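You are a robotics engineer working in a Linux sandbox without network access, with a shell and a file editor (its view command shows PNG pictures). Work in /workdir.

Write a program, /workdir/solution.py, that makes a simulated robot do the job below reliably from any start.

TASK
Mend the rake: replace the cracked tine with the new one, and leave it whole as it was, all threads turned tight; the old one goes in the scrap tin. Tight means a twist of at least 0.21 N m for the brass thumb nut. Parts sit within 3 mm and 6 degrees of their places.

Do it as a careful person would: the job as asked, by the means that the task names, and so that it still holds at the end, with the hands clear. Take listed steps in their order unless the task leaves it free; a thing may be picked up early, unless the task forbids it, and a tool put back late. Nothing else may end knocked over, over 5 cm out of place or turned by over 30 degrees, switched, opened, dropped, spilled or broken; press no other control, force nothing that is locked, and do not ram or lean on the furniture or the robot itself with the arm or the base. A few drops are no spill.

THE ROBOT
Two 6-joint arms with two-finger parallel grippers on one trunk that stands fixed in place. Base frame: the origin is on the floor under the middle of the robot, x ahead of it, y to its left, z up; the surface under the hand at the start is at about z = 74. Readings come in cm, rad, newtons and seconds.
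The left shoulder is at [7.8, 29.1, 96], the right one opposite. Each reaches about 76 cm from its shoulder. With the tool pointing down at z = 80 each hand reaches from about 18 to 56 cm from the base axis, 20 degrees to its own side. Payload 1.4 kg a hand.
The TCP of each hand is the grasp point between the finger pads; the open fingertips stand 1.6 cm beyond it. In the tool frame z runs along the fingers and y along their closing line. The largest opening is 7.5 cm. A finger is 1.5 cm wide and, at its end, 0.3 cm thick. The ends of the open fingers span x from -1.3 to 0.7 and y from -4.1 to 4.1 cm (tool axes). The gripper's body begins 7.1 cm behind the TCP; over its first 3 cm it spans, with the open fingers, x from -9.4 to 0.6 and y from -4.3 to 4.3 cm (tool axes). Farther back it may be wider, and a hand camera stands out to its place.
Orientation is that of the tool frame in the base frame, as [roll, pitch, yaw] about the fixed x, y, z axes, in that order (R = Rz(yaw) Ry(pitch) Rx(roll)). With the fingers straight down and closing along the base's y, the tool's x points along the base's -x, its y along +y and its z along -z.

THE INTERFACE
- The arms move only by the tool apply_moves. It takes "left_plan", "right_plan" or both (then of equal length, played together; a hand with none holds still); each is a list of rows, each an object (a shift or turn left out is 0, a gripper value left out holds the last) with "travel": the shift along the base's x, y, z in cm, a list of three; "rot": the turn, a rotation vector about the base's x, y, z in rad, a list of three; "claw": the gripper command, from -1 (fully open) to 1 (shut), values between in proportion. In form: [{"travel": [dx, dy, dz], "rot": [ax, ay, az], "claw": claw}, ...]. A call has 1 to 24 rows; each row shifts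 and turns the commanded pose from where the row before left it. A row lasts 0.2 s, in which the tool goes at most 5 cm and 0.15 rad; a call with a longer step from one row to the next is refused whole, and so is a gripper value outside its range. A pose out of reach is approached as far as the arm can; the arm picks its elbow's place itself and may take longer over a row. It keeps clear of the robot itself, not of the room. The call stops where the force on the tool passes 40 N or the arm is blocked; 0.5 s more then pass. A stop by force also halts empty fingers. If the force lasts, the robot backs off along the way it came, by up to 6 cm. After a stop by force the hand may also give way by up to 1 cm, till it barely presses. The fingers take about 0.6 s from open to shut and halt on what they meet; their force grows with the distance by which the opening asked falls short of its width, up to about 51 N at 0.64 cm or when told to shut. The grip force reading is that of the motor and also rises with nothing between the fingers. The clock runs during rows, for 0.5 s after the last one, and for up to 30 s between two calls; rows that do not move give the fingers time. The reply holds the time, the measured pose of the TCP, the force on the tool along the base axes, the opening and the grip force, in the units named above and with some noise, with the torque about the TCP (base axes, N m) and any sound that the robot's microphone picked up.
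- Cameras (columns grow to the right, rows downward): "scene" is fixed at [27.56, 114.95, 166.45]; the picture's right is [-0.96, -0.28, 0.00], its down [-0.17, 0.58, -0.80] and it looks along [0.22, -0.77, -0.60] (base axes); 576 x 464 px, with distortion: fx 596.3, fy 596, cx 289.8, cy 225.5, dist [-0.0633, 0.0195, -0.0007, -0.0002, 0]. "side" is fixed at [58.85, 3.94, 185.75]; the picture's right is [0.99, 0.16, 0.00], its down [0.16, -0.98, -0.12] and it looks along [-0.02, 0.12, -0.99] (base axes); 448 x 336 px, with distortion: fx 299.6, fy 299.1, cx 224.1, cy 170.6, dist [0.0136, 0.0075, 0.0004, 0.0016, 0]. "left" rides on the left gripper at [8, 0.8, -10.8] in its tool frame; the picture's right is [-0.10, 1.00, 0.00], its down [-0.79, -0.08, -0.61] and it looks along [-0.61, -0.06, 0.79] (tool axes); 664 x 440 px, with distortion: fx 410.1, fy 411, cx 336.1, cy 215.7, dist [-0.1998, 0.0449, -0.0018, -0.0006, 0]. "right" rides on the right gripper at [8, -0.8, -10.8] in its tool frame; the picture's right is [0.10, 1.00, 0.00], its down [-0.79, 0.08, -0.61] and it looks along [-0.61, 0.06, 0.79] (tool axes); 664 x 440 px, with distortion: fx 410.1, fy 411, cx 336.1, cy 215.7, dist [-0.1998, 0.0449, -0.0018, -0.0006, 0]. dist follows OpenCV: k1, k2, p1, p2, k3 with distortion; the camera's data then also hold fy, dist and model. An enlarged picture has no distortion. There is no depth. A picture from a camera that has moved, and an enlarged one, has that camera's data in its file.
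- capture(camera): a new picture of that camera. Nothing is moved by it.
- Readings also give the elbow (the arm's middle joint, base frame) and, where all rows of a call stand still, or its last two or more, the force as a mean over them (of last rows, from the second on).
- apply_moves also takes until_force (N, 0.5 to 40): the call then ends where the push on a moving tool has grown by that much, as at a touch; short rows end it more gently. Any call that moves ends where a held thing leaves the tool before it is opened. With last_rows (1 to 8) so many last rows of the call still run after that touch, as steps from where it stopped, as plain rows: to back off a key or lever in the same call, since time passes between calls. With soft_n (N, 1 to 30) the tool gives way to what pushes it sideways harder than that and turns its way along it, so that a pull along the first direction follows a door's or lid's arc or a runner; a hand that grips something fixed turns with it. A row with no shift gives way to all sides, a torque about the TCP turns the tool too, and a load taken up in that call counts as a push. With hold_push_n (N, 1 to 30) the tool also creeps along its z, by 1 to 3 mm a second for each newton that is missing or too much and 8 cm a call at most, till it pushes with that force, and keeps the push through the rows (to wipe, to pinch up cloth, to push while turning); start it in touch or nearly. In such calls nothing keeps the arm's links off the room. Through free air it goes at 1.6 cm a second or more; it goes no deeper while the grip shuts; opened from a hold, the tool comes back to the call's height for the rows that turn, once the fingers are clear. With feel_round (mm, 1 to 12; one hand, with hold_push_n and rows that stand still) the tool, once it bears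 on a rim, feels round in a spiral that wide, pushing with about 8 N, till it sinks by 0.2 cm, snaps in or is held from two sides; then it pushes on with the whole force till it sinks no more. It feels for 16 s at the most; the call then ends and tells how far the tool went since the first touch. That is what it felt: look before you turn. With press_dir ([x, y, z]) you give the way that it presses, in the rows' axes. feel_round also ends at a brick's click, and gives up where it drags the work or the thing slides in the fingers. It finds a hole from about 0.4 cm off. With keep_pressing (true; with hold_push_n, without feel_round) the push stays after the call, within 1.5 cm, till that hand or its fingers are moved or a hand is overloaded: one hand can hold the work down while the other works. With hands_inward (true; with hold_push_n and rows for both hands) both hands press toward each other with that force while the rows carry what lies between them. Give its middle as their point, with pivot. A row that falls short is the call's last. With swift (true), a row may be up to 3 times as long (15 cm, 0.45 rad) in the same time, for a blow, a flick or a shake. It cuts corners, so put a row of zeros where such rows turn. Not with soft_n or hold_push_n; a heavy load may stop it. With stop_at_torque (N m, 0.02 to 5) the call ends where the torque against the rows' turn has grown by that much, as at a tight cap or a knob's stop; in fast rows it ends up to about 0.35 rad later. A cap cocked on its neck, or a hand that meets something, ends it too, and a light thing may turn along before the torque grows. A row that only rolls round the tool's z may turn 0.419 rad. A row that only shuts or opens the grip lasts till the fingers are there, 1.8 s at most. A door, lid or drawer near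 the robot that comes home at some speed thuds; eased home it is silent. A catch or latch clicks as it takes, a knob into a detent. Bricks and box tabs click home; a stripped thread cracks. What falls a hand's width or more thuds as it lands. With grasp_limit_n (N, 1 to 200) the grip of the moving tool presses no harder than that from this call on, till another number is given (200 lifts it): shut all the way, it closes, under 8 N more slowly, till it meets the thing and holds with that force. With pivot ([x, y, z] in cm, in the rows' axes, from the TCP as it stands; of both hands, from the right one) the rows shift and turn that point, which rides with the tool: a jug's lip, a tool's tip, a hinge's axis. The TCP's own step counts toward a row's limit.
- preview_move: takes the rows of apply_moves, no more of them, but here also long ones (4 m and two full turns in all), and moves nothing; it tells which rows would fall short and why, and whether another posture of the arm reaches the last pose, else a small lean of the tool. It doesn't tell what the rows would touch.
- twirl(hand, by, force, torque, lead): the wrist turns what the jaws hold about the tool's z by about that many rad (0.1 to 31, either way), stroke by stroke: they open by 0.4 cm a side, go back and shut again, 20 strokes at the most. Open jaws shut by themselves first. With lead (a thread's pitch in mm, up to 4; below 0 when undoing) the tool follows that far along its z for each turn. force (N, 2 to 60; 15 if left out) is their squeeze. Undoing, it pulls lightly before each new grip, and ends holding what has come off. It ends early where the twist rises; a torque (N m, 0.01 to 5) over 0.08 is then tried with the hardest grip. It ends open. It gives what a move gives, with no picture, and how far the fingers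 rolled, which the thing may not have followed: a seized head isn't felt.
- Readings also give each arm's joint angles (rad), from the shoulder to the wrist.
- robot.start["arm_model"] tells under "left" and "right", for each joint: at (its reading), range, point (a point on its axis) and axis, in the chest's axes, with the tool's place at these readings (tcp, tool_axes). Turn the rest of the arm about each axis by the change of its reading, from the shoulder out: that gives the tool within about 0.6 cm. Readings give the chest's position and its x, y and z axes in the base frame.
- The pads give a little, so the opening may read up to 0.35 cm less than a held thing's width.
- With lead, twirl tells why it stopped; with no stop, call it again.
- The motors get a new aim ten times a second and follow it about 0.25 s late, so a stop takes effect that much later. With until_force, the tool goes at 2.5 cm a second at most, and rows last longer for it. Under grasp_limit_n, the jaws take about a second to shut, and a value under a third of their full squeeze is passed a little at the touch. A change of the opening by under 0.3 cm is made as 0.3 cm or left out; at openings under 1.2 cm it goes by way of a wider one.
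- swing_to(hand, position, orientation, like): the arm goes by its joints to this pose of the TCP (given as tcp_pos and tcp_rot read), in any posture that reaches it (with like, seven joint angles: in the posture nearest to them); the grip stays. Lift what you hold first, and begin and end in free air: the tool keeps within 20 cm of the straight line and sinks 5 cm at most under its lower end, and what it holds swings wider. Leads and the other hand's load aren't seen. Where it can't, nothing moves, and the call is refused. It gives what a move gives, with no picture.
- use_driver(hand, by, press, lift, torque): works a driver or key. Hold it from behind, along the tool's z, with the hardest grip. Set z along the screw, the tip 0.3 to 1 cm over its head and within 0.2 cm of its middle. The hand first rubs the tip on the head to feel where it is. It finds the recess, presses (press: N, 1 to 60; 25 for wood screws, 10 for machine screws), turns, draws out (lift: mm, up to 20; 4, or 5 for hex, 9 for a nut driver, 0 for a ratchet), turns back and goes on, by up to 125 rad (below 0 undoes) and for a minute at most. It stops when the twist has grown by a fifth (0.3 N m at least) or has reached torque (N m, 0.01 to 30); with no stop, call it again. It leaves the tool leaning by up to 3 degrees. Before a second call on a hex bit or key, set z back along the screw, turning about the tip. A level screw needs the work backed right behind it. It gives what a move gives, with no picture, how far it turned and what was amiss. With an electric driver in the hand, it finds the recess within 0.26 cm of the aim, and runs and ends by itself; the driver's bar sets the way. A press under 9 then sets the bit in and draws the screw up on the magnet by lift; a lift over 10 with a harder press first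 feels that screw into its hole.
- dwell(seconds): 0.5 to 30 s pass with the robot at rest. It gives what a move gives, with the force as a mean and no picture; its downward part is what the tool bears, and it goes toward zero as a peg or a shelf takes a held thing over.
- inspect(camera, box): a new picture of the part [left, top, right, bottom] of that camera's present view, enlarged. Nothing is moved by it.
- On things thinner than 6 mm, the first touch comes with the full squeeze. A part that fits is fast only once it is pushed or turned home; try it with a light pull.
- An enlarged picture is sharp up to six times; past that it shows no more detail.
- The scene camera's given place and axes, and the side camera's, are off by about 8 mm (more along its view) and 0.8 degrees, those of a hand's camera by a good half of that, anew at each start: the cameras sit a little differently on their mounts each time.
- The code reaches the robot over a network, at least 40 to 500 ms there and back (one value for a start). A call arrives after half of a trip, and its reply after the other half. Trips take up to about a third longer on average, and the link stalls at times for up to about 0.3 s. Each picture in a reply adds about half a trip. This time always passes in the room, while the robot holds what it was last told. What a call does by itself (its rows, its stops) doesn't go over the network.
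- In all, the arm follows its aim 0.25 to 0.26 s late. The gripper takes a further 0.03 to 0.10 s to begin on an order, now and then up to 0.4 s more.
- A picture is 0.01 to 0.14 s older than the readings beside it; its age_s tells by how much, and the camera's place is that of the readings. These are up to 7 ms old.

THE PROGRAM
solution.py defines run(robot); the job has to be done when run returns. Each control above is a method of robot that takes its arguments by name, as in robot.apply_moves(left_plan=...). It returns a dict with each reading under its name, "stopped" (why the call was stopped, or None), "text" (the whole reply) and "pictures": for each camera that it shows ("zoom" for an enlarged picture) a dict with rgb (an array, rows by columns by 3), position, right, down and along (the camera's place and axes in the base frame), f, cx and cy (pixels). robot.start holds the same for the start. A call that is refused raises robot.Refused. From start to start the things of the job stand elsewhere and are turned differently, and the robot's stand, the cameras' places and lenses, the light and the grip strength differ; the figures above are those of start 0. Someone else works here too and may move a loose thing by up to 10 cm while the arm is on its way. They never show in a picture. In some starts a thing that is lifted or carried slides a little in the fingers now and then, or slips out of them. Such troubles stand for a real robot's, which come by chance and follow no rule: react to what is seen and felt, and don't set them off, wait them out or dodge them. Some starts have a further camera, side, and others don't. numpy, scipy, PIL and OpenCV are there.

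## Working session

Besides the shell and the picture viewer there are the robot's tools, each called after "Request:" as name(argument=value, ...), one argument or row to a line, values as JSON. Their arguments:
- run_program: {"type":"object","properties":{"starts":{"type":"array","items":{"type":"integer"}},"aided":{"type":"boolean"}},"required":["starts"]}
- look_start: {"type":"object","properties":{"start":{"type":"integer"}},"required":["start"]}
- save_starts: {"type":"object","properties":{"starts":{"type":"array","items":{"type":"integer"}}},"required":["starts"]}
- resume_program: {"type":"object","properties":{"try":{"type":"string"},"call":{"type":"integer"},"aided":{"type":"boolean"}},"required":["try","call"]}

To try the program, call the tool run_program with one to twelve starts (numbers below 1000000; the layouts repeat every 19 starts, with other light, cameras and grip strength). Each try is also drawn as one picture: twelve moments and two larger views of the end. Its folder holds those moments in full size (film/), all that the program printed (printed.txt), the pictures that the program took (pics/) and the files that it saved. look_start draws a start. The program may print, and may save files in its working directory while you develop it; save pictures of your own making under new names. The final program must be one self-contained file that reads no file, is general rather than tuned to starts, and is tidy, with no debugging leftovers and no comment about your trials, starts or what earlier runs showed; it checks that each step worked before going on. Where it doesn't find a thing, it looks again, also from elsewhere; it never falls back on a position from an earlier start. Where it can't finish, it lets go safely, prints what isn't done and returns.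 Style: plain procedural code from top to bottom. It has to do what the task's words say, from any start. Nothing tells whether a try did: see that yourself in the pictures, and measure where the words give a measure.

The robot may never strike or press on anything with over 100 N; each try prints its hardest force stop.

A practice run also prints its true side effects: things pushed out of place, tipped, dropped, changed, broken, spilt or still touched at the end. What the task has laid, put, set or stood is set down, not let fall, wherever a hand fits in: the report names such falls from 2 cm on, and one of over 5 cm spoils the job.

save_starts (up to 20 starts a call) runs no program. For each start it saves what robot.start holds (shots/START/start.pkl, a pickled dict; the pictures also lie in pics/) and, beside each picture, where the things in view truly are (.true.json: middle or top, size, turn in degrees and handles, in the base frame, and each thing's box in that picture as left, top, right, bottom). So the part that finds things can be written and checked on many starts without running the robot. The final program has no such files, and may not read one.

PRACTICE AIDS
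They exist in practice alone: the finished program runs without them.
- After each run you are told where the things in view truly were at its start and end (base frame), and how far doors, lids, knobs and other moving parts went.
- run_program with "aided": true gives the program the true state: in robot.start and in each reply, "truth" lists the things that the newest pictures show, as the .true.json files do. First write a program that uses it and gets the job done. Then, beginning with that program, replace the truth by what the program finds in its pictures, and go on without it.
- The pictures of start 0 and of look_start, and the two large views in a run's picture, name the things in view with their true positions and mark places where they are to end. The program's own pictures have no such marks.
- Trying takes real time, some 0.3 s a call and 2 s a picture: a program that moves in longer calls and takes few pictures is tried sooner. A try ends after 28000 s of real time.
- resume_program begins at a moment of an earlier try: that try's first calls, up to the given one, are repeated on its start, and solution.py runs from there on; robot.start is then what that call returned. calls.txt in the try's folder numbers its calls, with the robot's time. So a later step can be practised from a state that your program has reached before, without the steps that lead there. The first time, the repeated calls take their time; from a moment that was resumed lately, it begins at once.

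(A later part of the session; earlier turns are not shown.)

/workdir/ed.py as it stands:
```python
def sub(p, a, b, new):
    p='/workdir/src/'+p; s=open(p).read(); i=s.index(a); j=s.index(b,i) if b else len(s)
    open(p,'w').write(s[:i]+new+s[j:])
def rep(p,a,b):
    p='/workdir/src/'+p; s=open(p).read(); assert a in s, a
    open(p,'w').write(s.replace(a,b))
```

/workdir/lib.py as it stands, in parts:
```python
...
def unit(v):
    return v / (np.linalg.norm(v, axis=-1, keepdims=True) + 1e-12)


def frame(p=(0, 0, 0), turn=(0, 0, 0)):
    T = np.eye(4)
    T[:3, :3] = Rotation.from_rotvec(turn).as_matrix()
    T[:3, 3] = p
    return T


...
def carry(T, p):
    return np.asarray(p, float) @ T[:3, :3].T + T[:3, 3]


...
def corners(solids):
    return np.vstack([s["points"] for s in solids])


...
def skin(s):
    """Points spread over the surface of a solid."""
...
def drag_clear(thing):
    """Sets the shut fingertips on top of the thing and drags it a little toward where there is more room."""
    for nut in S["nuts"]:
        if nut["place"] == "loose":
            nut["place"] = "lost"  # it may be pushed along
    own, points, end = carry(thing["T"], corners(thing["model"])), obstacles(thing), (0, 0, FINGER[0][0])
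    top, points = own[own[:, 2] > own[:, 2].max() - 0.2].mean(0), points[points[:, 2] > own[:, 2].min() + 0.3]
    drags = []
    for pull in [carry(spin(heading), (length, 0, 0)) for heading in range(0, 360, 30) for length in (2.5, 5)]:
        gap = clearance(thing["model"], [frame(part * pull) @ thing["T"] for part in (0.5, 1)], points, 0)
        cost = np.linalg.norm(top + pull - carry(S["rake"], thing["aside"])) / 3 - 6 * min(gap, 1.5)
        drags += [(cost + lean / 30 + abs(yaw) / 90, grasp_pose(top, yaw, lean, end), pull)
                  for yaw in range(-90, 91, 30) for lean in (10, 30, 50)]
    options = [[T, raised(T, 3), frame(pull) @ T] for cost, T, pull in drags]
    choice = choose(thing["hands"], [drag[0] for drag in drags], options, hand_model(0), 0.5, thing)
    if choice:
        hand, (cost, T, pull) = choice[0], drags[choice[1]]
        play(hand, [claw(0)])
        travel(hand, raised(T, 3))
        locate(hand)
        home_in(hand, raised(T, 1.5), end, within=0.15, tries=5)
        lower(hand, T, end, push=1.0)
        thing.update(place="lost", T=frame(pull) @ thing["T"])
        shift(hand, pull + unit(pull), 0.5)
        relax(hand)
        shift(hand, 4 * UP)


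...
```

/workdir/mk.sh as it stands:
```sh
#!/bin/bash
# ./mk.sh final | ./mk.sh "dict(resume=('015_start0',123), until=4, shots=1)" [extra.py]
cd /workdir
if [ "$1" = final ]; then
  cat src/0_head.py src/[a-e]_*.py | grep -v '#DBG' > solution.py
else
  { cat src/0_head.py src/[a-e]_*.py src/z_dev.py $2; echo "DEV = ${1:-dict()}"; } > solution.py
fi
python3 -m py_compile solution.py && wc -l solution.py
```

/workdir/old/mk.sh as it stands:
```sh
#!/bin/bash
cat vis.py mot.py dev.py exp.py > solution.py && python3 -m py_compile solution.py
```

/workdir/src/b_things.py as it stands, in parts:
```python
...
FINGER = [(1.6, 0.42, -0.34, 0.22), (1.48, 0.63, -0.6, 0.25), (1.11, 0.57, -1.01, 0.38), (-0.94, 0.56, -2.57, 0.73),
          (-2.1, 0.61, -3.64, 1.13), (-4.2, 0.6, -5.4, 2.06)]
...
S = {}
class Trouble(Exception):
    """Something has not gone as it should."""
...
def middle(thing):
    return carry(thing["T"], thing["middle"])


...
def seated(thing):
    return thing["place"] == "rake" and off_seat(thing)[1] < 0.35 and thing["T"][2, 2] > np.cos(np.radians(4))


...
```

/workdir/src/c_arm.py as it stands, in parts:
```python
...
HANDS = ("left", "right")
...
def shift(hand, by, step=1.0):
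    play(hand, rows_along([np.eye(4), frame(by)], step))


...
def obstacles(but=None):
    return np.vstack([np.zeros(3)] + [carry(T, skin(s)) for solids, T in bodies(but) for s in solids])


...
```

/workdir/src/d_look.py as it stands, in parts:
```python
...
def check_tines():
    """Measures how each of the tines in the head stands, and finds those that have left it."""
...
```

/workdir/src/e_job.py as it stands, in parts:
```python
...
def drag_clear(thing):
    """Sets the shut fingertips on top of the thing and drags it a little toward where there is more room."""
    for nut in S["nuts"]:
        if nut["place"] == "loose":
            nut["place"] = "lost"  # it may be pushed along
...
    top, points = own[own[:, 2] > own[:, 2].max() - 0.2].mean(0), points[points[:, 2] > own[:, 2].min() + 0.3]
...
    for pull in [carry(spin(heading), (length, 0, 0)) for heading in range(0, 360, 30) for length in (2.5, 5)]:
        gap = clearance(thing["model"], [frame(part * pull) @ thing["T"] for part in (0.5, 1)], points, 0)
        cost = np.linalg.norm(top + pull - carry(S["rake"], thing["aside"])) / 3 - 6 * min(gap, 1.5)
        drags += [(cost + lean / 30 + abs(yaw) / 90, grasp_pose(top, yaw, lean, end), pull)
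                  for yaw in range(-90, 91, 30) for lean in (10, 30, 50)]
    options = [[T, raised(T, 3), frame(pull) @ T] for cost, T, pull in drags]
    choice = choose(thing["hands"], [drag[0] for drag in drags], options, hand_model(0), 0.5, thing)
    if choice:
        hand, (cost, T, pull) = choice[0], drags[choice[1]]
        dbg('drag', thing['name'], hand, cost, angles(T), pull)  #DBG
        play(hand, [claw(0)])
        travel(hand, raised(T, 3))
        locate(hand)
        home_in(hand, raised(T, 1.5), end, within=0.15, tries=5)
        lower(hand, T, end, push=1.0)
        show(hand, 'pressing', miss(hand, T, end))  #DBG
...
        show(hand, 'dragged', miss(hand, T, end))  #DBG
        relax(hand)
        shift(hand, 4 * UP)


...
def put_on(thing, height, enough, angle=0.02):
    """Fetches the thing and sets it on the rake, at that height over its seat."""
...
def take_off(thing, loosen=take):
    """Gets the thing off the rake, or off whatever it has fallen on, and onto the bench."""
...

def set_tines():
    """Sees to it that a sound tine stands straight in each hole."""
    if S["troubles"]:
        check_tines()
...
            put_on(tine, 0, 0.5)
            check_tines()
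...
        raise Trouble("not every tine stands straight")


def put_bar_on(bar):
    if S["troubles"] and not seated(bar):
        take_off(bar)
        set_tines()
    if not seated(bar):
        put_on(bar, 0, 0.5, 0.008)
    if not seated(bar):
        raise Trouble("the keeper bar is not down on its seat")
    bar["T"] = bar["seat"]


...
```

Request:
resume_program(
  try="033_start23",
  call=453,
  aided=true,
)

```text
start 23: the program ran to its end; ended at 1315 s after 235 calls; force stops 0; side effects: none; picture: runs/034_start23/film.png
truly, at the start (base frame, cm): tine middle [49.5, 10.6, 79.8], turned -90.0 degrees; tine middle [49.5, 7.8, 79.8], turned -90.0 degrees; tine middle [49.5, 5.0, 79.8], turned -90.0 degrees; tine middle [37.2, -11.0, 78.8], turned -68.0 degrees; tine middle [49.5, -0.6, 79.8], turned -90.0 degrees; keeper bar middle [49.5, 5.0, 77.9], turned -90.0 degrees; brass thumb nut middle [49.5, 15.0, 79.1], turned -90.0 degrees; brass thumb nut middle [49.5, -5.0, 79.1], turned -90.0 degrees; cracked tine middle [49.5, 2.2, 79.8], turned -90.0 degrees; rake scrap top [58.5, -21.0, 74.4], turned -90.0 degrees; tine block middle [40.1, -18.0, 75.0], turned -68.0 degrees; bar rest middle [48.5, 35.0, 74.7], turned -90.0 degrees; scrap tin middle [58.5, -21.0, 75.5], turned -90.0 degrees
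truly, at the end (base frame, cm): tine middle [49.5, 10.5, 79.8], turned -90.0 degrees; tine middle [49.5, 7.7, 79.8], turned -90.0 degrees; tine middle [49.5, 4.9, 79.8], turned -90.0 degrees; tine middle [49.5, 2.1, 79.8], turned -99.0 degrees; tine middle [49.5, -0.7, 79.8], turned -90.0 degrees; keeper bar middle [49.4, 4.9, 77.9], turned -90.0 degrees; brass thumb nut middle [38.3, 15.5, 74.8], turned 40.0 degrees; brass thumb nut middle [35.2, -0.8, 74.8], turned 15.0 degrees; cracked tine middle [58.5, -21.7, 75.1], turned 179.0 degrees; rake scrap top [58.5, -21.0, 74.4], turned -90.0 degrees; bar rest middle [48.5, 35.0, 74.7], turned -90.0 degrees; tine block middle [40.0, -18.0, 75.0], turned -68.0 degrees; scrap tin middle [58.5, -21.0, 75.5], turned -90.0 degrees
```

```bash
cd /workdir && grep -v "  home\|  lift\|      \[" runs/034*/log.txt | cut -c1-220 | head -80
```

```text
===== put the keeper bar back
KEEP at call 453 cpu 1
found keeper bar loose {true [43.8, 4.6, 75.2] yaw -89.0 tilt 147 err [-0.21 -0.85 -0.45] tilt 50 age 0}
drag keeper bar left -0.34 ([42.44 -8.27 77.81] yaw -0.00 lean 30.00) [-2.50 4.33 0.00]
    lower c466 t921 [42.36 -8.25 78.77] lead [-0.07 -0.04 -0.36] F (-0.30 1.10 0.20) Tz -0.05 w 0.00 41N 0.53 0.65 0 [0.09 -0.02 -0.95]
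    lower c467 t923 [42.45 -8.33 78.46] lead [-0.10 0.03 -0.45] F (-0.20 -1.00 0.40) Tz 0.01 w 0.00 40N 0.40 0.31 0 [-0.01 0.06 -0.64]
    lower c468 t924 [42.39 -8.24 78.05] lead [-0.05 -0.01 -0.44] F (-0.50 0.90 1.10) Tz -0.01 w 0.00 40N 0.40 0.41 0 [0.05 -0.03 -0.24]
    lower c469 t925 [42.43 -8.30 77.63] lead [-0.05 0.04 -0.42] F (-0.40 1.60 -0.10) Tz -0.03 w 0.00 40N 0.40 0.42 0 [0.01 0.03 0.18]
    lower c470 t926 [42.45 -8.30 77.22] lead [-0.06 0.07 -0.41] F (0.70 -0.40 0.70) Tz 0.00 w 0.00 40N 0.40 0.41 0 [-0.01 0.03 0.59]
    lower c471 t928 [42.46 -8.34 76.82] lead [-0.08 0.13 -0.41] F (0.20 0.10 0.40) Tz 0.00 w 0.00 40N 0.40 0.40 0 [-0.02 0.07 0.99]
    lower c472 t929 [42.39 -8.23 76.35] lead [-0.03 0.08 -0.34] F (1.00 -0.80 0.30) Tz 0.00 w 0.00 40N 0.40 0.47 0 [0.05 -0.04 1.46]
pressing c472 t929 [42.39 -8.23 76.35] lead [-0.03 0.08 -0.34] F (1.00 -0.80 0.30) Tz 0.00 w 0.00 40N [0.05 -0.04 1.46]
dragged c473 t932 [39.41 -3.34 76.14] lead [-0.11 0.40 -0.06] F (2.00 -2.10 0.60) Tz -0.01 w 0.00 40N [3.02 -4.93 1.67]
TROUBLE no hand gets hold of the keeper bar
KEEP at call 475 cpu 5
found keeper bar loose {true [43.8, 4.6, 75.2] yaw -89.0 tilt 147 err [0.09 0.91 -0.97] tilt 1 age 23}
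found right nut loose {true [40.9, -2.9, 74.8] yaw 6.0 tilt 0 err [-0.30 1.31 -0.16] tilt 1 age 28}
found left nut loose {true [40.4, 14.9, 74.8] yaw 39.0 tilt 0 err [0.01 0.05 -0.03] tilt 0 age 34}
   tine rake True {true [49.5, -0.6, 79.8] yaw -90.0 tilt 0 err [-0.07 0.01 0.04] tilt 0 age 40}
   tine rake True {true [49.5, 5.0, 79.8] yaw -90.0 tilt 0 err [-0.12 -0.03 0.11] tilt 0 age 41}
   tine rake True {true [49.5, 7.8, 79.8] yaw -90.0 tilt 0 err [-0.06 -0.01 0.02] tilt 0 age 42}
   tine rake True {true [49.5, 10.6, 79.8] yaw -90.0 tilt 0 err [-0.06 -0.02 0.02] tilt 0 age 43}
   tine rake True {true [49.5, 2.2, 79.8] yaw -98.0 tilt 0 err [-0.09 -0.02 0.15] tilt 0 age 44}
   tine rake True {true [49.5, -0.6, 79.8] yaw -90.0 tilt 0 err [-0.07 0.01 0.04] tilt 0 age 47}
   tine rake True {true [49.5, 5.0, 79.8] yaw -90.0 tilt 0 err [-0.13 -0.03 0.11] tilt 0 age 48}
   tine rake True {true [49.5, 7.8, 79.8] yaw -90.0 tilt 0 err [-0.07 -0.02 0.03] tilt 0 age 49}
   tine rake True {true [49.5, 10.6, 79.8] yaw -90.0 tilt 0 err [-0.06 -0.02 0.03] tilt 0 age 50}
   tine rake True {true [49.5, 2.2, 79.8] yaw -98.0 tilt 0 err [-0.08 -0.02 0.15] tilt 0 age 51}
drag keeper bar left -4.01 ([43.39 2.67 76.06] yaw -30.00 lean 30.00) [-4.33 2.50 0.00]
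    lower c522 t1031 [43.41 2.69 77.06] lead [0.02 -0.24 -0.13] F (-2.20 1.40 0.90) Tz -0.01 w 0.00 44N 0.52 0.56 0 [-0.02 -0.02 -1.00]
    lower c523 t1032 [43.58 2.48 76.83] lead [-0.17 -0.05 -0.30] F (0.00 0.20 0.30) Tz -0.01 w 0.00 44N 0.40 0.23 0.17 [-0.20 0.19 -0.77]
    lower c524 t1033 [43.48 2.59 76.49] lead [-0.21 -0.03 -0.36] F (-0.40 -0.60 0.80) Tz 0.03 w 0.00 44N 0.40 0.33 0 [-0.10 0.08 -0.44]
    lower c525 t1034 [43.51 2.62 76.39] lead [-0.31 0.01 -0.66] F (-1.90 0.60 2.30) Tz 0.05 w 0.00 44N 0.40 0.09 0.31 [-0.14 0.06 -0.34]
    lower c526 t1036 [43.58 2.60 76.30] lead [-0.38 0.03 -0.97] F (-2.60 1.80 3.20) Tz 0.04 w 0.00 44N 0.40 0.09 0.62 [-0.21 0.08 -0.25]
    lower c527 t1037 [43.72 2.50 76.13] lead [-0.52 0.13 -1.20] F (-2.40 1.20 3.20) Tz 0.01 w 0.00 44N 0.40 0.17 0.85 [-0.35 0.18 -0.08]
    lower c528 t1038 [43.77 2.49 76.04] lead [-0.55 0.14 -1.51] F (-3.60 2.90 5.60) Tz 0.01 w 0.00 43N 0.40 0.10 1.15 [-0.39 0.18 0.01]
pressing c528 t1038 [43.77 2.49 76.04] lead [-0.55 0.14 -1.51] F (-3.60 2.90 5.60) Tz 0.01 w 0.00 43N [-0.39 0.18 0.01]
dragged c529 t1042 [40.25 4.42 76.03] lead [-2.25 1.20 -1.47] F (3.70 -1.20 0.70) Tz 0.00 w 0.00 44N [3.05 -1.69 -0.04]
TROUBLE no hand gets hold of the keeper bar
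KEEP at call 531 cpu 20
found keeper bar loose {true [40.9, 6.8, 74.4] yaw -100.0 tilt 180 err [0.01 -0.02 0.04] tilt 1 age 0}
found right nut loose {true [36.4, -1.2, 74.8] yaw 12.0 tilt 0 err [-0.05 0.01 0.09] tilt 2 age 0}
found left nut loose {true [39.3, 15.2, 74.8] yaw 40.0 tilt 0 err [-0.03 0.04 0.15] tilt 1 age 0}
   tine rake True {true [49.5, -0.6, 79.8] yaw -90.0 tilt 0 err [-0.09 0.01 0.04] tilt 0 age 0}
   tine rake True {true [49.5, 5.0, 79.8] yaw -90.0 tilt 0 err [-0.11 -0.04 0.07] tilt 1 age 0}
   tine rake True {true [49.5, 7.8, 79.8] yaw -90.0 tilt 0 err [-0.08 -0.02 0.03] tilt 1 age 0}
   tine rake True {true [49.5, 10.6, 79.8] yaw -90.0 tilt 0 err [-0.07 -0.02 0.02] tilt 0 age 0}
   tine rake True {true [49.5, 2.2, 79.8] yaw -98.0 tilt 0 err [-0.09 -0.05 0.15] tilt 0 age 0}
   tine rake True {true [49.5, -0.6, 79.8] yaw -90.0 tilt 0 err [-0.06 0.01 0.01] tilt 1 age 0}
   tine rake True {true [49.5, 5.0, 79.8] yaw -90.0 tilt 0 err [-0.14 -0.00 0.10] tilt 1 age 0}
   tine rake True {true [49.5, 7.8, 79.8] yaw -90.0 tilt 0 err [-0.08 -0.01 0.07] tilt 0 age 0}
   tine rake True {true [49.5, 10.6, 79.8] yaw -90.0 tilt 0 err [-0.04 -0.01 0.04] tilt 1 age 0}
   tine rake True {true [49.5, 2.2, 79.8] yaw -98.0 tilt 0 err [-0.03 -0.01 0.09] tilt 0 age 0}
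drag keeper bar left -6.35 ([40.91 6.95 76.42] yaw -60.00 lean 10.00) [-2.50 4.33 0.00]
    lower c575 t1134 [40.88 6.92 77.48] lead [-0.21 -0.06 -0.35] F (0.00 -0.60 0.40) Tz 0.02 w 0.00 40N 0.54 0.55 0 [0.03 0.03 -1.06]
    lower c576 t1135 [40.78 7.01 77.01] lead [-0.09 -0.13 -0.28] F (0.00 0.60 0.80) Tz -0.04 w 0.00 40N 0.40 0.47 0 [0.13 -0.07 -0.59]
    lower c577 t1137 [40.81 7.04 76.59] lead [-0.04 -0.20 -0.26] F (-0.20 0.10 -0.10) Tz 0.02 w 0.00 40N 0.40 0.42 0 [0.10 -0.09 -0.17]
    lower c578 t1138 [40.76 6.98 76.54] lead [0.09 -0.20 -0.62] F (0.20 0.30 2.50) Tz -0.01 w 0.00 41N 0.40 0.04 0.36 [0.16 -0.03 -0.13]
    lower c579 t1139 [40.75 6.96 76.51] lead [0.10 -0.18 -0.99] F (-0.70 0.90 3.80) Tz -0.01 w 0.00 40N 0.40 0.03 0.73 [0.17 -0.01 -0.10]
    lower c580 t1140 [40.74 6.95 76.49] lead [0.11 -0.17 -1.37] F (-0.20 1.10 6.50) Tz 0.00 w 0.00 40N 0.40 0.02 1.11 [0.18 0.00 -0.08]
pressing c580 t1140 [40.74 6.95 76.49] lead [0.11 -0.17 -1.37] F (-0.20 1.10 6.50) Tz 0.00 w 0.00 40N [0.18 0.00 -0.08]
dragged c581 t1144 [39.75 9.93 76.54] lead [-1.97 2.06 -1.38] F (2.70 -3.20 3.50) Tz 0.03 w 0.00 41N [1.05 -2.86 -0.16]
TROUBLE no hand gets hold of the keeper bar
KEEP at call 583 cpu 30
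found keeper bar loose {true [40.9, 6.8, 74.4] yaw -100.0 tilt 180 err [-0.29 1.36 0.04] tilt 1 age 17}
found right nut loose {true [36.4, -1.2, 74.8] yaw 12.0 tilt 0 err [-0.51 0.20 -0.05] tilt 1 age 22}
found left nut loose {true [39.3, 15.2, 74.8] yaw 40.0 tilt 0 err [-0.41 0.22 -0.09] tilt 1 age 27}
   tine rake True {true [49.5, -0.6, 79.8] yaw -90.0 tilt 0 err [-0.10 -0.03 0.13] tilt 0 age 32}
   tine rake True {true [49.5, 5.0, 79.8] yaw -90.0 tilt 0 err [-0.08 -0.06 0.10] tilt 1 age 33}
   tine rake True {true [49.5, 7.8, 79.8] yaw -90.0 tilt 0 err [-0.06 -0.05 0.08] tilt 0 age 34}
   tine rake True {true [49.5, 10.6, 79.8] yaw -90.0 tilt 0 err [-0.05 -0.05 0.07] tilt 0 age 35}
   tine rake True {true [49.5, 2.2, 79.8] yaw -98.0 tilt 0 err [-0.06 -0.10 0.19] tilt 0 age 36}
   tine rake True {true [49.5, -0.6, 79.8] yaw -90.0 tilt 0 err [-0.06 0.02 -0.00] tilt 1 age 39}
   tine rake True {true [49.5, 5.0, 79.8] yaw -90.0 tilt 0 err [-0.15 0.00 0.08] tilt 1 age 40}
   tine rake True {true [49.5, 7.8, 79.8] yaw -90.0 tilt 0 err [-0.08 -0.01 0.04] tilt 0 age 41}
   tine rake True {true [49.5, 10.6, 79.8] yaw -90.0 tilt 0 err [-0.06 -0.00 0.02] tilt 0 age 42}
   tine rake True {true [49.5, 2.2, 79.8] yaw -98.0 tilt 0 err [-0.04 0.00 0.07] tilt 0 age 43}
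take keeper bar left 0.00 ([40.85 8.73 75.67] yaw -99.45 lean 27.79)
reached c633 t1242 [40.98 8.65 75.71] lead [-0.68 0.42 -0.81] F (-1.70 1.20 3.00) Tz -0.01 w 4.79 0N keeper bar [-0.10 0.04 -0.07] {true [40.9, 6.8, 74.4] yaw -100.0 tilt 180 err [-0.26 1.31 0.01] tilt 0 age 61}
put on keeper bar left ([49.64 5.70 79.21] yaw -89.34 lean 28.20)
```

```bash
cd /workdir && python3 - <<'E'
from ed import *
rep('e_job.py','''    own, points, end = carry(thing["T"], corners(thing["model"])), obstacles(thing), (0, 0, FINGER[0][0])
    top, points = own[own[:, 2] > own[:, 2].max() - 0.2].mean(0), points[points[:, 2] > own[:, 2].min() + 0.3]
    drags = []
''','''    own = carry(thing["T"], np.vstack([skin(s) for s in thing["model"]]))
    own, points = own[np.linalg.norm(own - middle(thing), axis=1) < 2], obstacles(thing)
    top, points = own[own[:, 2] > own[:, 2].max() - 0.2].mean(0), points[points[:, 2] > own[:, 2].min() + 0.3]
    drags, end = [], (0, 0, FINGER[0][0])
''')
rep('e_job.py','''        thing.update(place="lost", T=frame(pull) @ thing["T"])
        shift(hand, pull + unit(pull), 0.5)''','''        thing.update(place="lost", T=frame(pull) @ thing["T"], misses=0)
        shift(hand, pull + 1.5 * unit(pull), 0.5)''')
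sub('e_job.py','def set_tines():','def put_bar_on','''def set_tines():
    """Sees to it that a sound tine stands straight in each hole."""
    if S["troubles"]:
        check_tines()
    sound = [tine for tine in S["tines"] if tine["colour"] == "orange"]
    for tine in sorted(sound, key=lambda tine: (tine["place"] not in HANDS, tine["place"] != "rake")):
        if not seated(tine):
            put_on(tine, 0, 0.5)
            check_tines()
    if not all(seated(tine) for tine in sound):
        raise Trouble("not every tine stands straight")


''')
rep('e_job.py','''        take_off(bar)
        check_tines()
        set_tines()''','''        take_off(bar)
        set_tines()''')
E
./mk.sh "dict(resume=('033_start32',536), until=7)"
```

```text
1849 solution.py
```

Request:
resume_program(
  try="033_start32",
  call=536,
  aided=true,
)

```text
start 32: the program ran to its end; ended at 1534 s after 299 calls; force stops 0; side effects: none; picture: runs/035_start32/film.png
truly, at the start (base frame, cm): tine middle [49.5, 10.6, 79.8], turned -90.0 degrees; tine middle [49.5, 7.8, 79.8], turned -90.0 degrees; tine middle [49.5, 5.0, 79.8], turned -90.0 degrees; tine middle [56.9, -16.0, 78.8], turned -64.0 degrees; tine middle [49.5, -0.6, 79.8], turned -90.0 degrees; keeper bar middle [49.5, 5.0, 77.9], turned -90.0 degrees; brass thumb nut middle [49.5, 15.0, 79.1], turned -90.0 degrees; brass thumb nut middle [49.5, -5.0, 79.1], turned -90.0 degrees; cracked tine middle [49.5, 2.2, 79.8], turned -90.0 degrees; rake scrap top [38.8, -11.2, 74.4], turned -100.0 degrees; scrap tin middle [38.8, -11.2, 75.5], turned -100.0 degrees; tine block middle [60.3, -22.7, 75.0], turned -64.0 degrees; bar rest middle [48.5, 35.0, 74.7], turned -90.0 degrees
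truly, at the end (base frame, cm): tine middle [49.5, 10.6, 79.8], turned -89.0 degrees; tine middle [49.5, 7.8, 79.8], turned -89.0 degrees; tine middle [49.5, 5.0, 79.8], turned -89.0 degrees; tine middle [49.5, 2.2, 79.8], turned -75.0 degrees; tine middle [49.5, -0.6, 79.8], turned -90.0 degrees; keeper bar middle [49.5, 5.0, 77.9], turned -90.0 degrees; brass thumb nut middle [38.5, 15.2, 74.8], turned 54.0 degrees; brass thumb nut middle [38.9, 1.8, 74.8], turned 18.0 degrees; cracked tine middle [38.3, -10.6, 75.1], turned -28.0 degrees; rake scrap top [37.4, -11.6, 74.4], turned -90.0 degrees; bar rest middle [48.5, 35.0, 74.7], turned -90.0 degrees; scrap tin middle [37.4, -11.6, 75.5], turned -90.0 degrees; tine block middle [60.1, -22.8, 75.0], turned -63.0 degrees
```

```bash
cd /workdir; grep -v "  home\|  lift\|      \[\|   tine\|  lower" runs/035*/log.txt | cut -c1-220 | head -80
```

```text
===== put the keeper bar back
KEEP at call 536 cpu 1
found keeper bar loose {true [44.1, 4.4, 75.6] yaw -90.0 tilt 90 err [1.39 -0.53 -0.89] tilt 59 age 0}
drag keeper bar left 6.12 ([45.06 4.62 77.85] yaw -60.00 lean 10.00) [-2.50 4.33 0.00]
pressing c553 t1044 [45.82 4.52 78.74] lead [-0.91 0.29 -1.50] F (-1.70 1.70 4.20) Tz 0.01 w 0.00 41N [-0.81 0.11 -0.89]
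dragged c554 t1048 [41.63 10.58 77.12] lead [0.06 -0.11 0.14] F (2.80 -2.10 0.00) Tz 0.00 w 0.00 42N [3.46 -5.99 0.73]
TROUBLE no hand gets hold of the keeper bar
KEEP at call 556 cpu 4
found keeper bar loose {true [44.2, 4.5, 75.0] yaw -89.0 tilt 19 err [0.12 0.03 -0.12] tilt 32 age 0}
found right nut loose {true [40.9, 1.6, 74.8] yaw 21.0 tilt 0 err [0.14 -0.02 -0.13] tilt 1 age 0}
found left nut loose {true [40.8, 14.9, 74.8] yaw 44.0 tilt 0 err [0.01 0.03 -0.05] tilt 1 age 0}
drag keeper bar left 5.52 ([45.00 4.66 77.44] yaw 30.00 lean 30.00) [0.00 5.00 0.00]
pressing c592 t1121 [45.06 4.73 77.42] lead [-0.14 -0.07 -1.45] F (0.30 -2.00 6.90) Tz 0.06 w 0.00 44N [-0.07 -0.07 0.02]
dragged c593 t1124 [45.29 9.29 77.50] lead [-0.38 1.92 -1.50] F (-3.30 -3.90 5.50) Tz 0.08 w 0.00 44N [-0.33 -4.53 -0.05]
TROUBLE no hand gets hold of the keeper bar
KEEP at call 595 cpu 14
found keeper bar loose {true [44.2, 8.7, 74.9] yaw -90.0 tilt 21 err [0.07 0.03 0.04] tilt 21 age 0}
found right nut loose {true [40.8, 14.9, 74.8] yaw 44.0 tilt 0 err [-0.12 -0.05 0.16] tilt 1 age 0}
found left nut loose {true [40.9, 1.6, 74.8] yaw 21.0 tilt 0 err [-0.07 0.02 0.12] tilt 1 age 0}
take keeper bar left 4.99 ([43.94 9.77 76.30] yaw -89.88 lean 28.77)
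reached c631 t1193 [43.90 9.65 76.71] lead [-0.28 0.20 -0.20] F (1.10 -1.00 -0.50) Tz 0.04 w 4.79 0N keeper bar [0.00 0.07 -0.43] {true [44.2, 8.7, 74.9] yaw -90.0 tilt 21 err [0.03 -0.02 0.02] tilt 21 age 7}
put on keeper bar left ([49.71 6.03 79.73] yaw -89.85 lean 20.45)
   call 636 apply_moves stopped in row 15 (left hand): the held thing left the tool; the commanded pose is now the measured one ()
TROUBLE the keeper bar slipped out of the fingers
KEEP at call 636 cpu 23
found keeper bar loose {true [43.4, 6.7, 74.9] yaw -88.0 tilt 15 err [0.21 0.07 -0.14] tilt 27 age 0}
drag keeper bar left -0.96 ([44.27 7.34 77.20] yaw -0.00 lean 30.00) [-2.50 4.33 0.00]
pressing c667 t1260 [44.63 7.14 76.51] lead [-0.32 0.08 -1.35] F (-2.40 1.40 5.40) Tz 0.00 w 0.00 44N [-0.38 0.21 0.68]
dragged c668 t1263 [42.54 11.81 76.10] lead [-1.50 1.07 -0.91] F (3.50 -3.20 1.10) Tz -0.03 w 0.00 43N [1.67 -4.41 1.07]
TROUBLE no hand gets hold of the keeper bar
KEEP at call 670 cpu 28
found keeper bar loose {true [43.1, 7.9, 74.4] yaw -87.0 tilt 0 err [-0.16 -0.57 0.58] tilt 93 age 0}
found right nut loose {true [40.3, 1.6, 74.8] yaw 19.0 tilt 0 err [-0.06 0.11 0.15] tilt 1 age 0}
found left nut loose {true [39.7, 15.0, 74.8] yaw 50.0 tilt 0 err [-0.01 -0.02 0.07] tilt 1 age 0}
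drag keeper bar left -5.79 ([42.53 7.86 77.96] yaw -0.00 lean 30.00) [-2.50 4.33 0.00]
pressing c707 t1330 [42.57 7.89 76.79] lead [-0.05 -0.21 -0.01] F (0.20 0.70 0.90) Tz -0.04 w 0.00 41N [-0.04 -0.03 1.17]
dragged c708 t1333 [39.17 13.44 76.50] lead [0.07 -0.11 0.31] F (1.30 -1.10 -1.10) Tz -0.02 w 0.00 40N [3.36 -5.60 1.46]
TROUBLE no hand gets hold of the keeper bar
KEEP at call 710 cpu 34
found keeper bar loose {true [43.1, 8.0, 74.4] yaw -87.0 tilt 0 err [-0.04 -0.03 0.03] tilt 0 age 0}
found right nut loose {true [39.7, 15.0, 74.8] yaw 49.0 tilt 0 err [-0.02 -0.03 0.05] tilt 1 age 0}
found left nut loose {true [40.3, 1.6, 74.8] yaw 19.0 tilt 0 err [-0.08 0.11 0.13] tilt 0 age 0}
drag keeper bar left -5.98 ([42.46 8.47 76.20] yaw -0.00 lean 30.00) [-2.50 4.33 0.00]
pressing c748 t1402 [43.34 8.12 75.92] lead [-0.93 0.43 -1.70] F (-2.80 1.40 7.00) Tz -0.02 w 0.00 44N [-0.92 0.35 0.26]
dragged c749 t1405 [41.84 12.26 75.94] lead [-2.70 1.95 -1.69] F (2.10 -3.30 3.10) Tz 0.04 w 0.00 44N [0.52 -3.71 0.20]
TROUBLE no hand gets hold of the keeper bar
KEEP at call 751 cpu 42
found keeper bar loose {true [42.2, 11.2, 74.4] yaw -88.0 tilt 0 err [0.02 0.02 0.01] tilt 0 age 0}
found right nut loose {true [39.3, 1.8, 74.8] yaw 22.0 tilt 0 err [-0.04 0.10 0.20] tilt 1 age 0}
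found left nut loose {true [39.0, 15.2, 74.8] yaw 54.0 tilt 0 err [-0.06 -0.10 0.14] tilt 1 age 0}
take keeper bar left 0.00 ([42.39 12.38 75.65] yaw -88.11 lean 28.03)
reached c784 t1468 [42.37 12.37 75.71] lead [0.13 -0.01 -0.61] F (-3.10 0.30 3.00) Tz 0.04 w 4.79 0N keeper bar [0.03 0.01 -0.11] {true [42.2, 11.2, 74.4] yaw -88.0 tilt 0 err [0.03 0.02 -0.04] tilt 0 age 4}
put on keeper bar left ([49.71 6.15 79.25] yaw -89.85 lean 28.31)
hover c792 t1478 [45.09 6.55 86.67] lead [0.09 -0.37 0.43] F (-2.30 0.10 -1.80) Tz -0.02 w 3.17 50N True {true [44.7, 5.6, 85.3] yaw -90.0 tilt 1 err [0.05 -0.07 -0.06] tilt 1 age 0}
hover c802 t1489 [49.71 6.09 86.90] lead [0.33 -0.30 0.35] F (-6.10 1.90 -1.50) Tz 0.06 w 3.17 49N True {true [49.3, 5.0, 85.5] yaw -90.0 tilt 1 err [0.15 0.04 -0.01] tilt 1 age 0}
sunk c829 t1524 [49.87 6.03 79.33] lead [0.07 -0.32 -0.48] F (1.90 -0.70 4.20) Tz 0.00 w 3.17 50N (0 0) 0.02 [-0.10 0.02 -0.02] {true [49.3, 5.0, 85.5] yaw -90.0 tilt 1 err [0.30 -0.02 -7.58] tilt 0 age 27}
letting go c830 t1524 [49.89 6.08 79.38] lead [-0.02 -0.05 -0.04] F (8.70 -2.90 -2.40) Tz 0.01 w 3.17 50N {true [49.3, 5.0, 85.5] yaw -90.0 tilt 1 err [0.32 0.03 -7.54] tilt 0 age 28}
let go c834 t1528 [49.72 8.35 82.81] lead [0.10 -0.19 0.49] F (-0.20 0.00 -2.40) Tz 0.02 w 4.75 0N rake {true [49.5, 5.0, 77.9] yaw -90.0 tilt 0 err [0.12 0.17 0.11] tilt 0 age 0}
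KEEP at call 834 cpu 50
```

```bash
cd /workdir && ls && cat mk.sh && wc -l src/*.py && ls runs | tail -5
```

```text
__pycache__
bundle.py
dbg.py
dev.py
ed.py
exp.py
geo1.py
geo2.py
geo3.py
gp.py
gp2.py
gpdata.pkl
handP.pkl
kerr.pkl
kfit.py
kin.py
lg.sh
lib.py
lib0.py
mk.sh
mont.py
mot.py
old
pics
runs
shots
sm.sh
solution.py
src
start0
t1.py
t2.py
t3.py
t4.py
t5.py
t6.py
t7.py
t8.py
t9.py
t_el.py
t_plan.py
t_state.py
t_stats.py
v
vis.py
#!/bin/bash
# ./mk.sh final | ./mk.sh "dict(resume=('015_start0',123), until=4, shots=1)" [extra.py]
cd /workdir
if [ "$1" = final ]; then
  cat src/0_head.py src/[a-e]_*.py | grep -v '#DBG' > solution.py
else
  { cat src/0_head.py src/[a-e]_*.py src/z_dev.py $2; echo "DEV = ${1:-dict()}"; } > solution.py
fi
python3 -m py_compile solution.py && wc -l solution.py
   14 src/0_head.py
  319 src/a_vis.py
  159 src/b_things.py
  307 src/c_arm.py
  369 src/d_look.py
  549 src/e_job.py
  131 src/z_dev.py
 1848 total
033_start31
033_start32
033_start35
034_start23
035_start32
```

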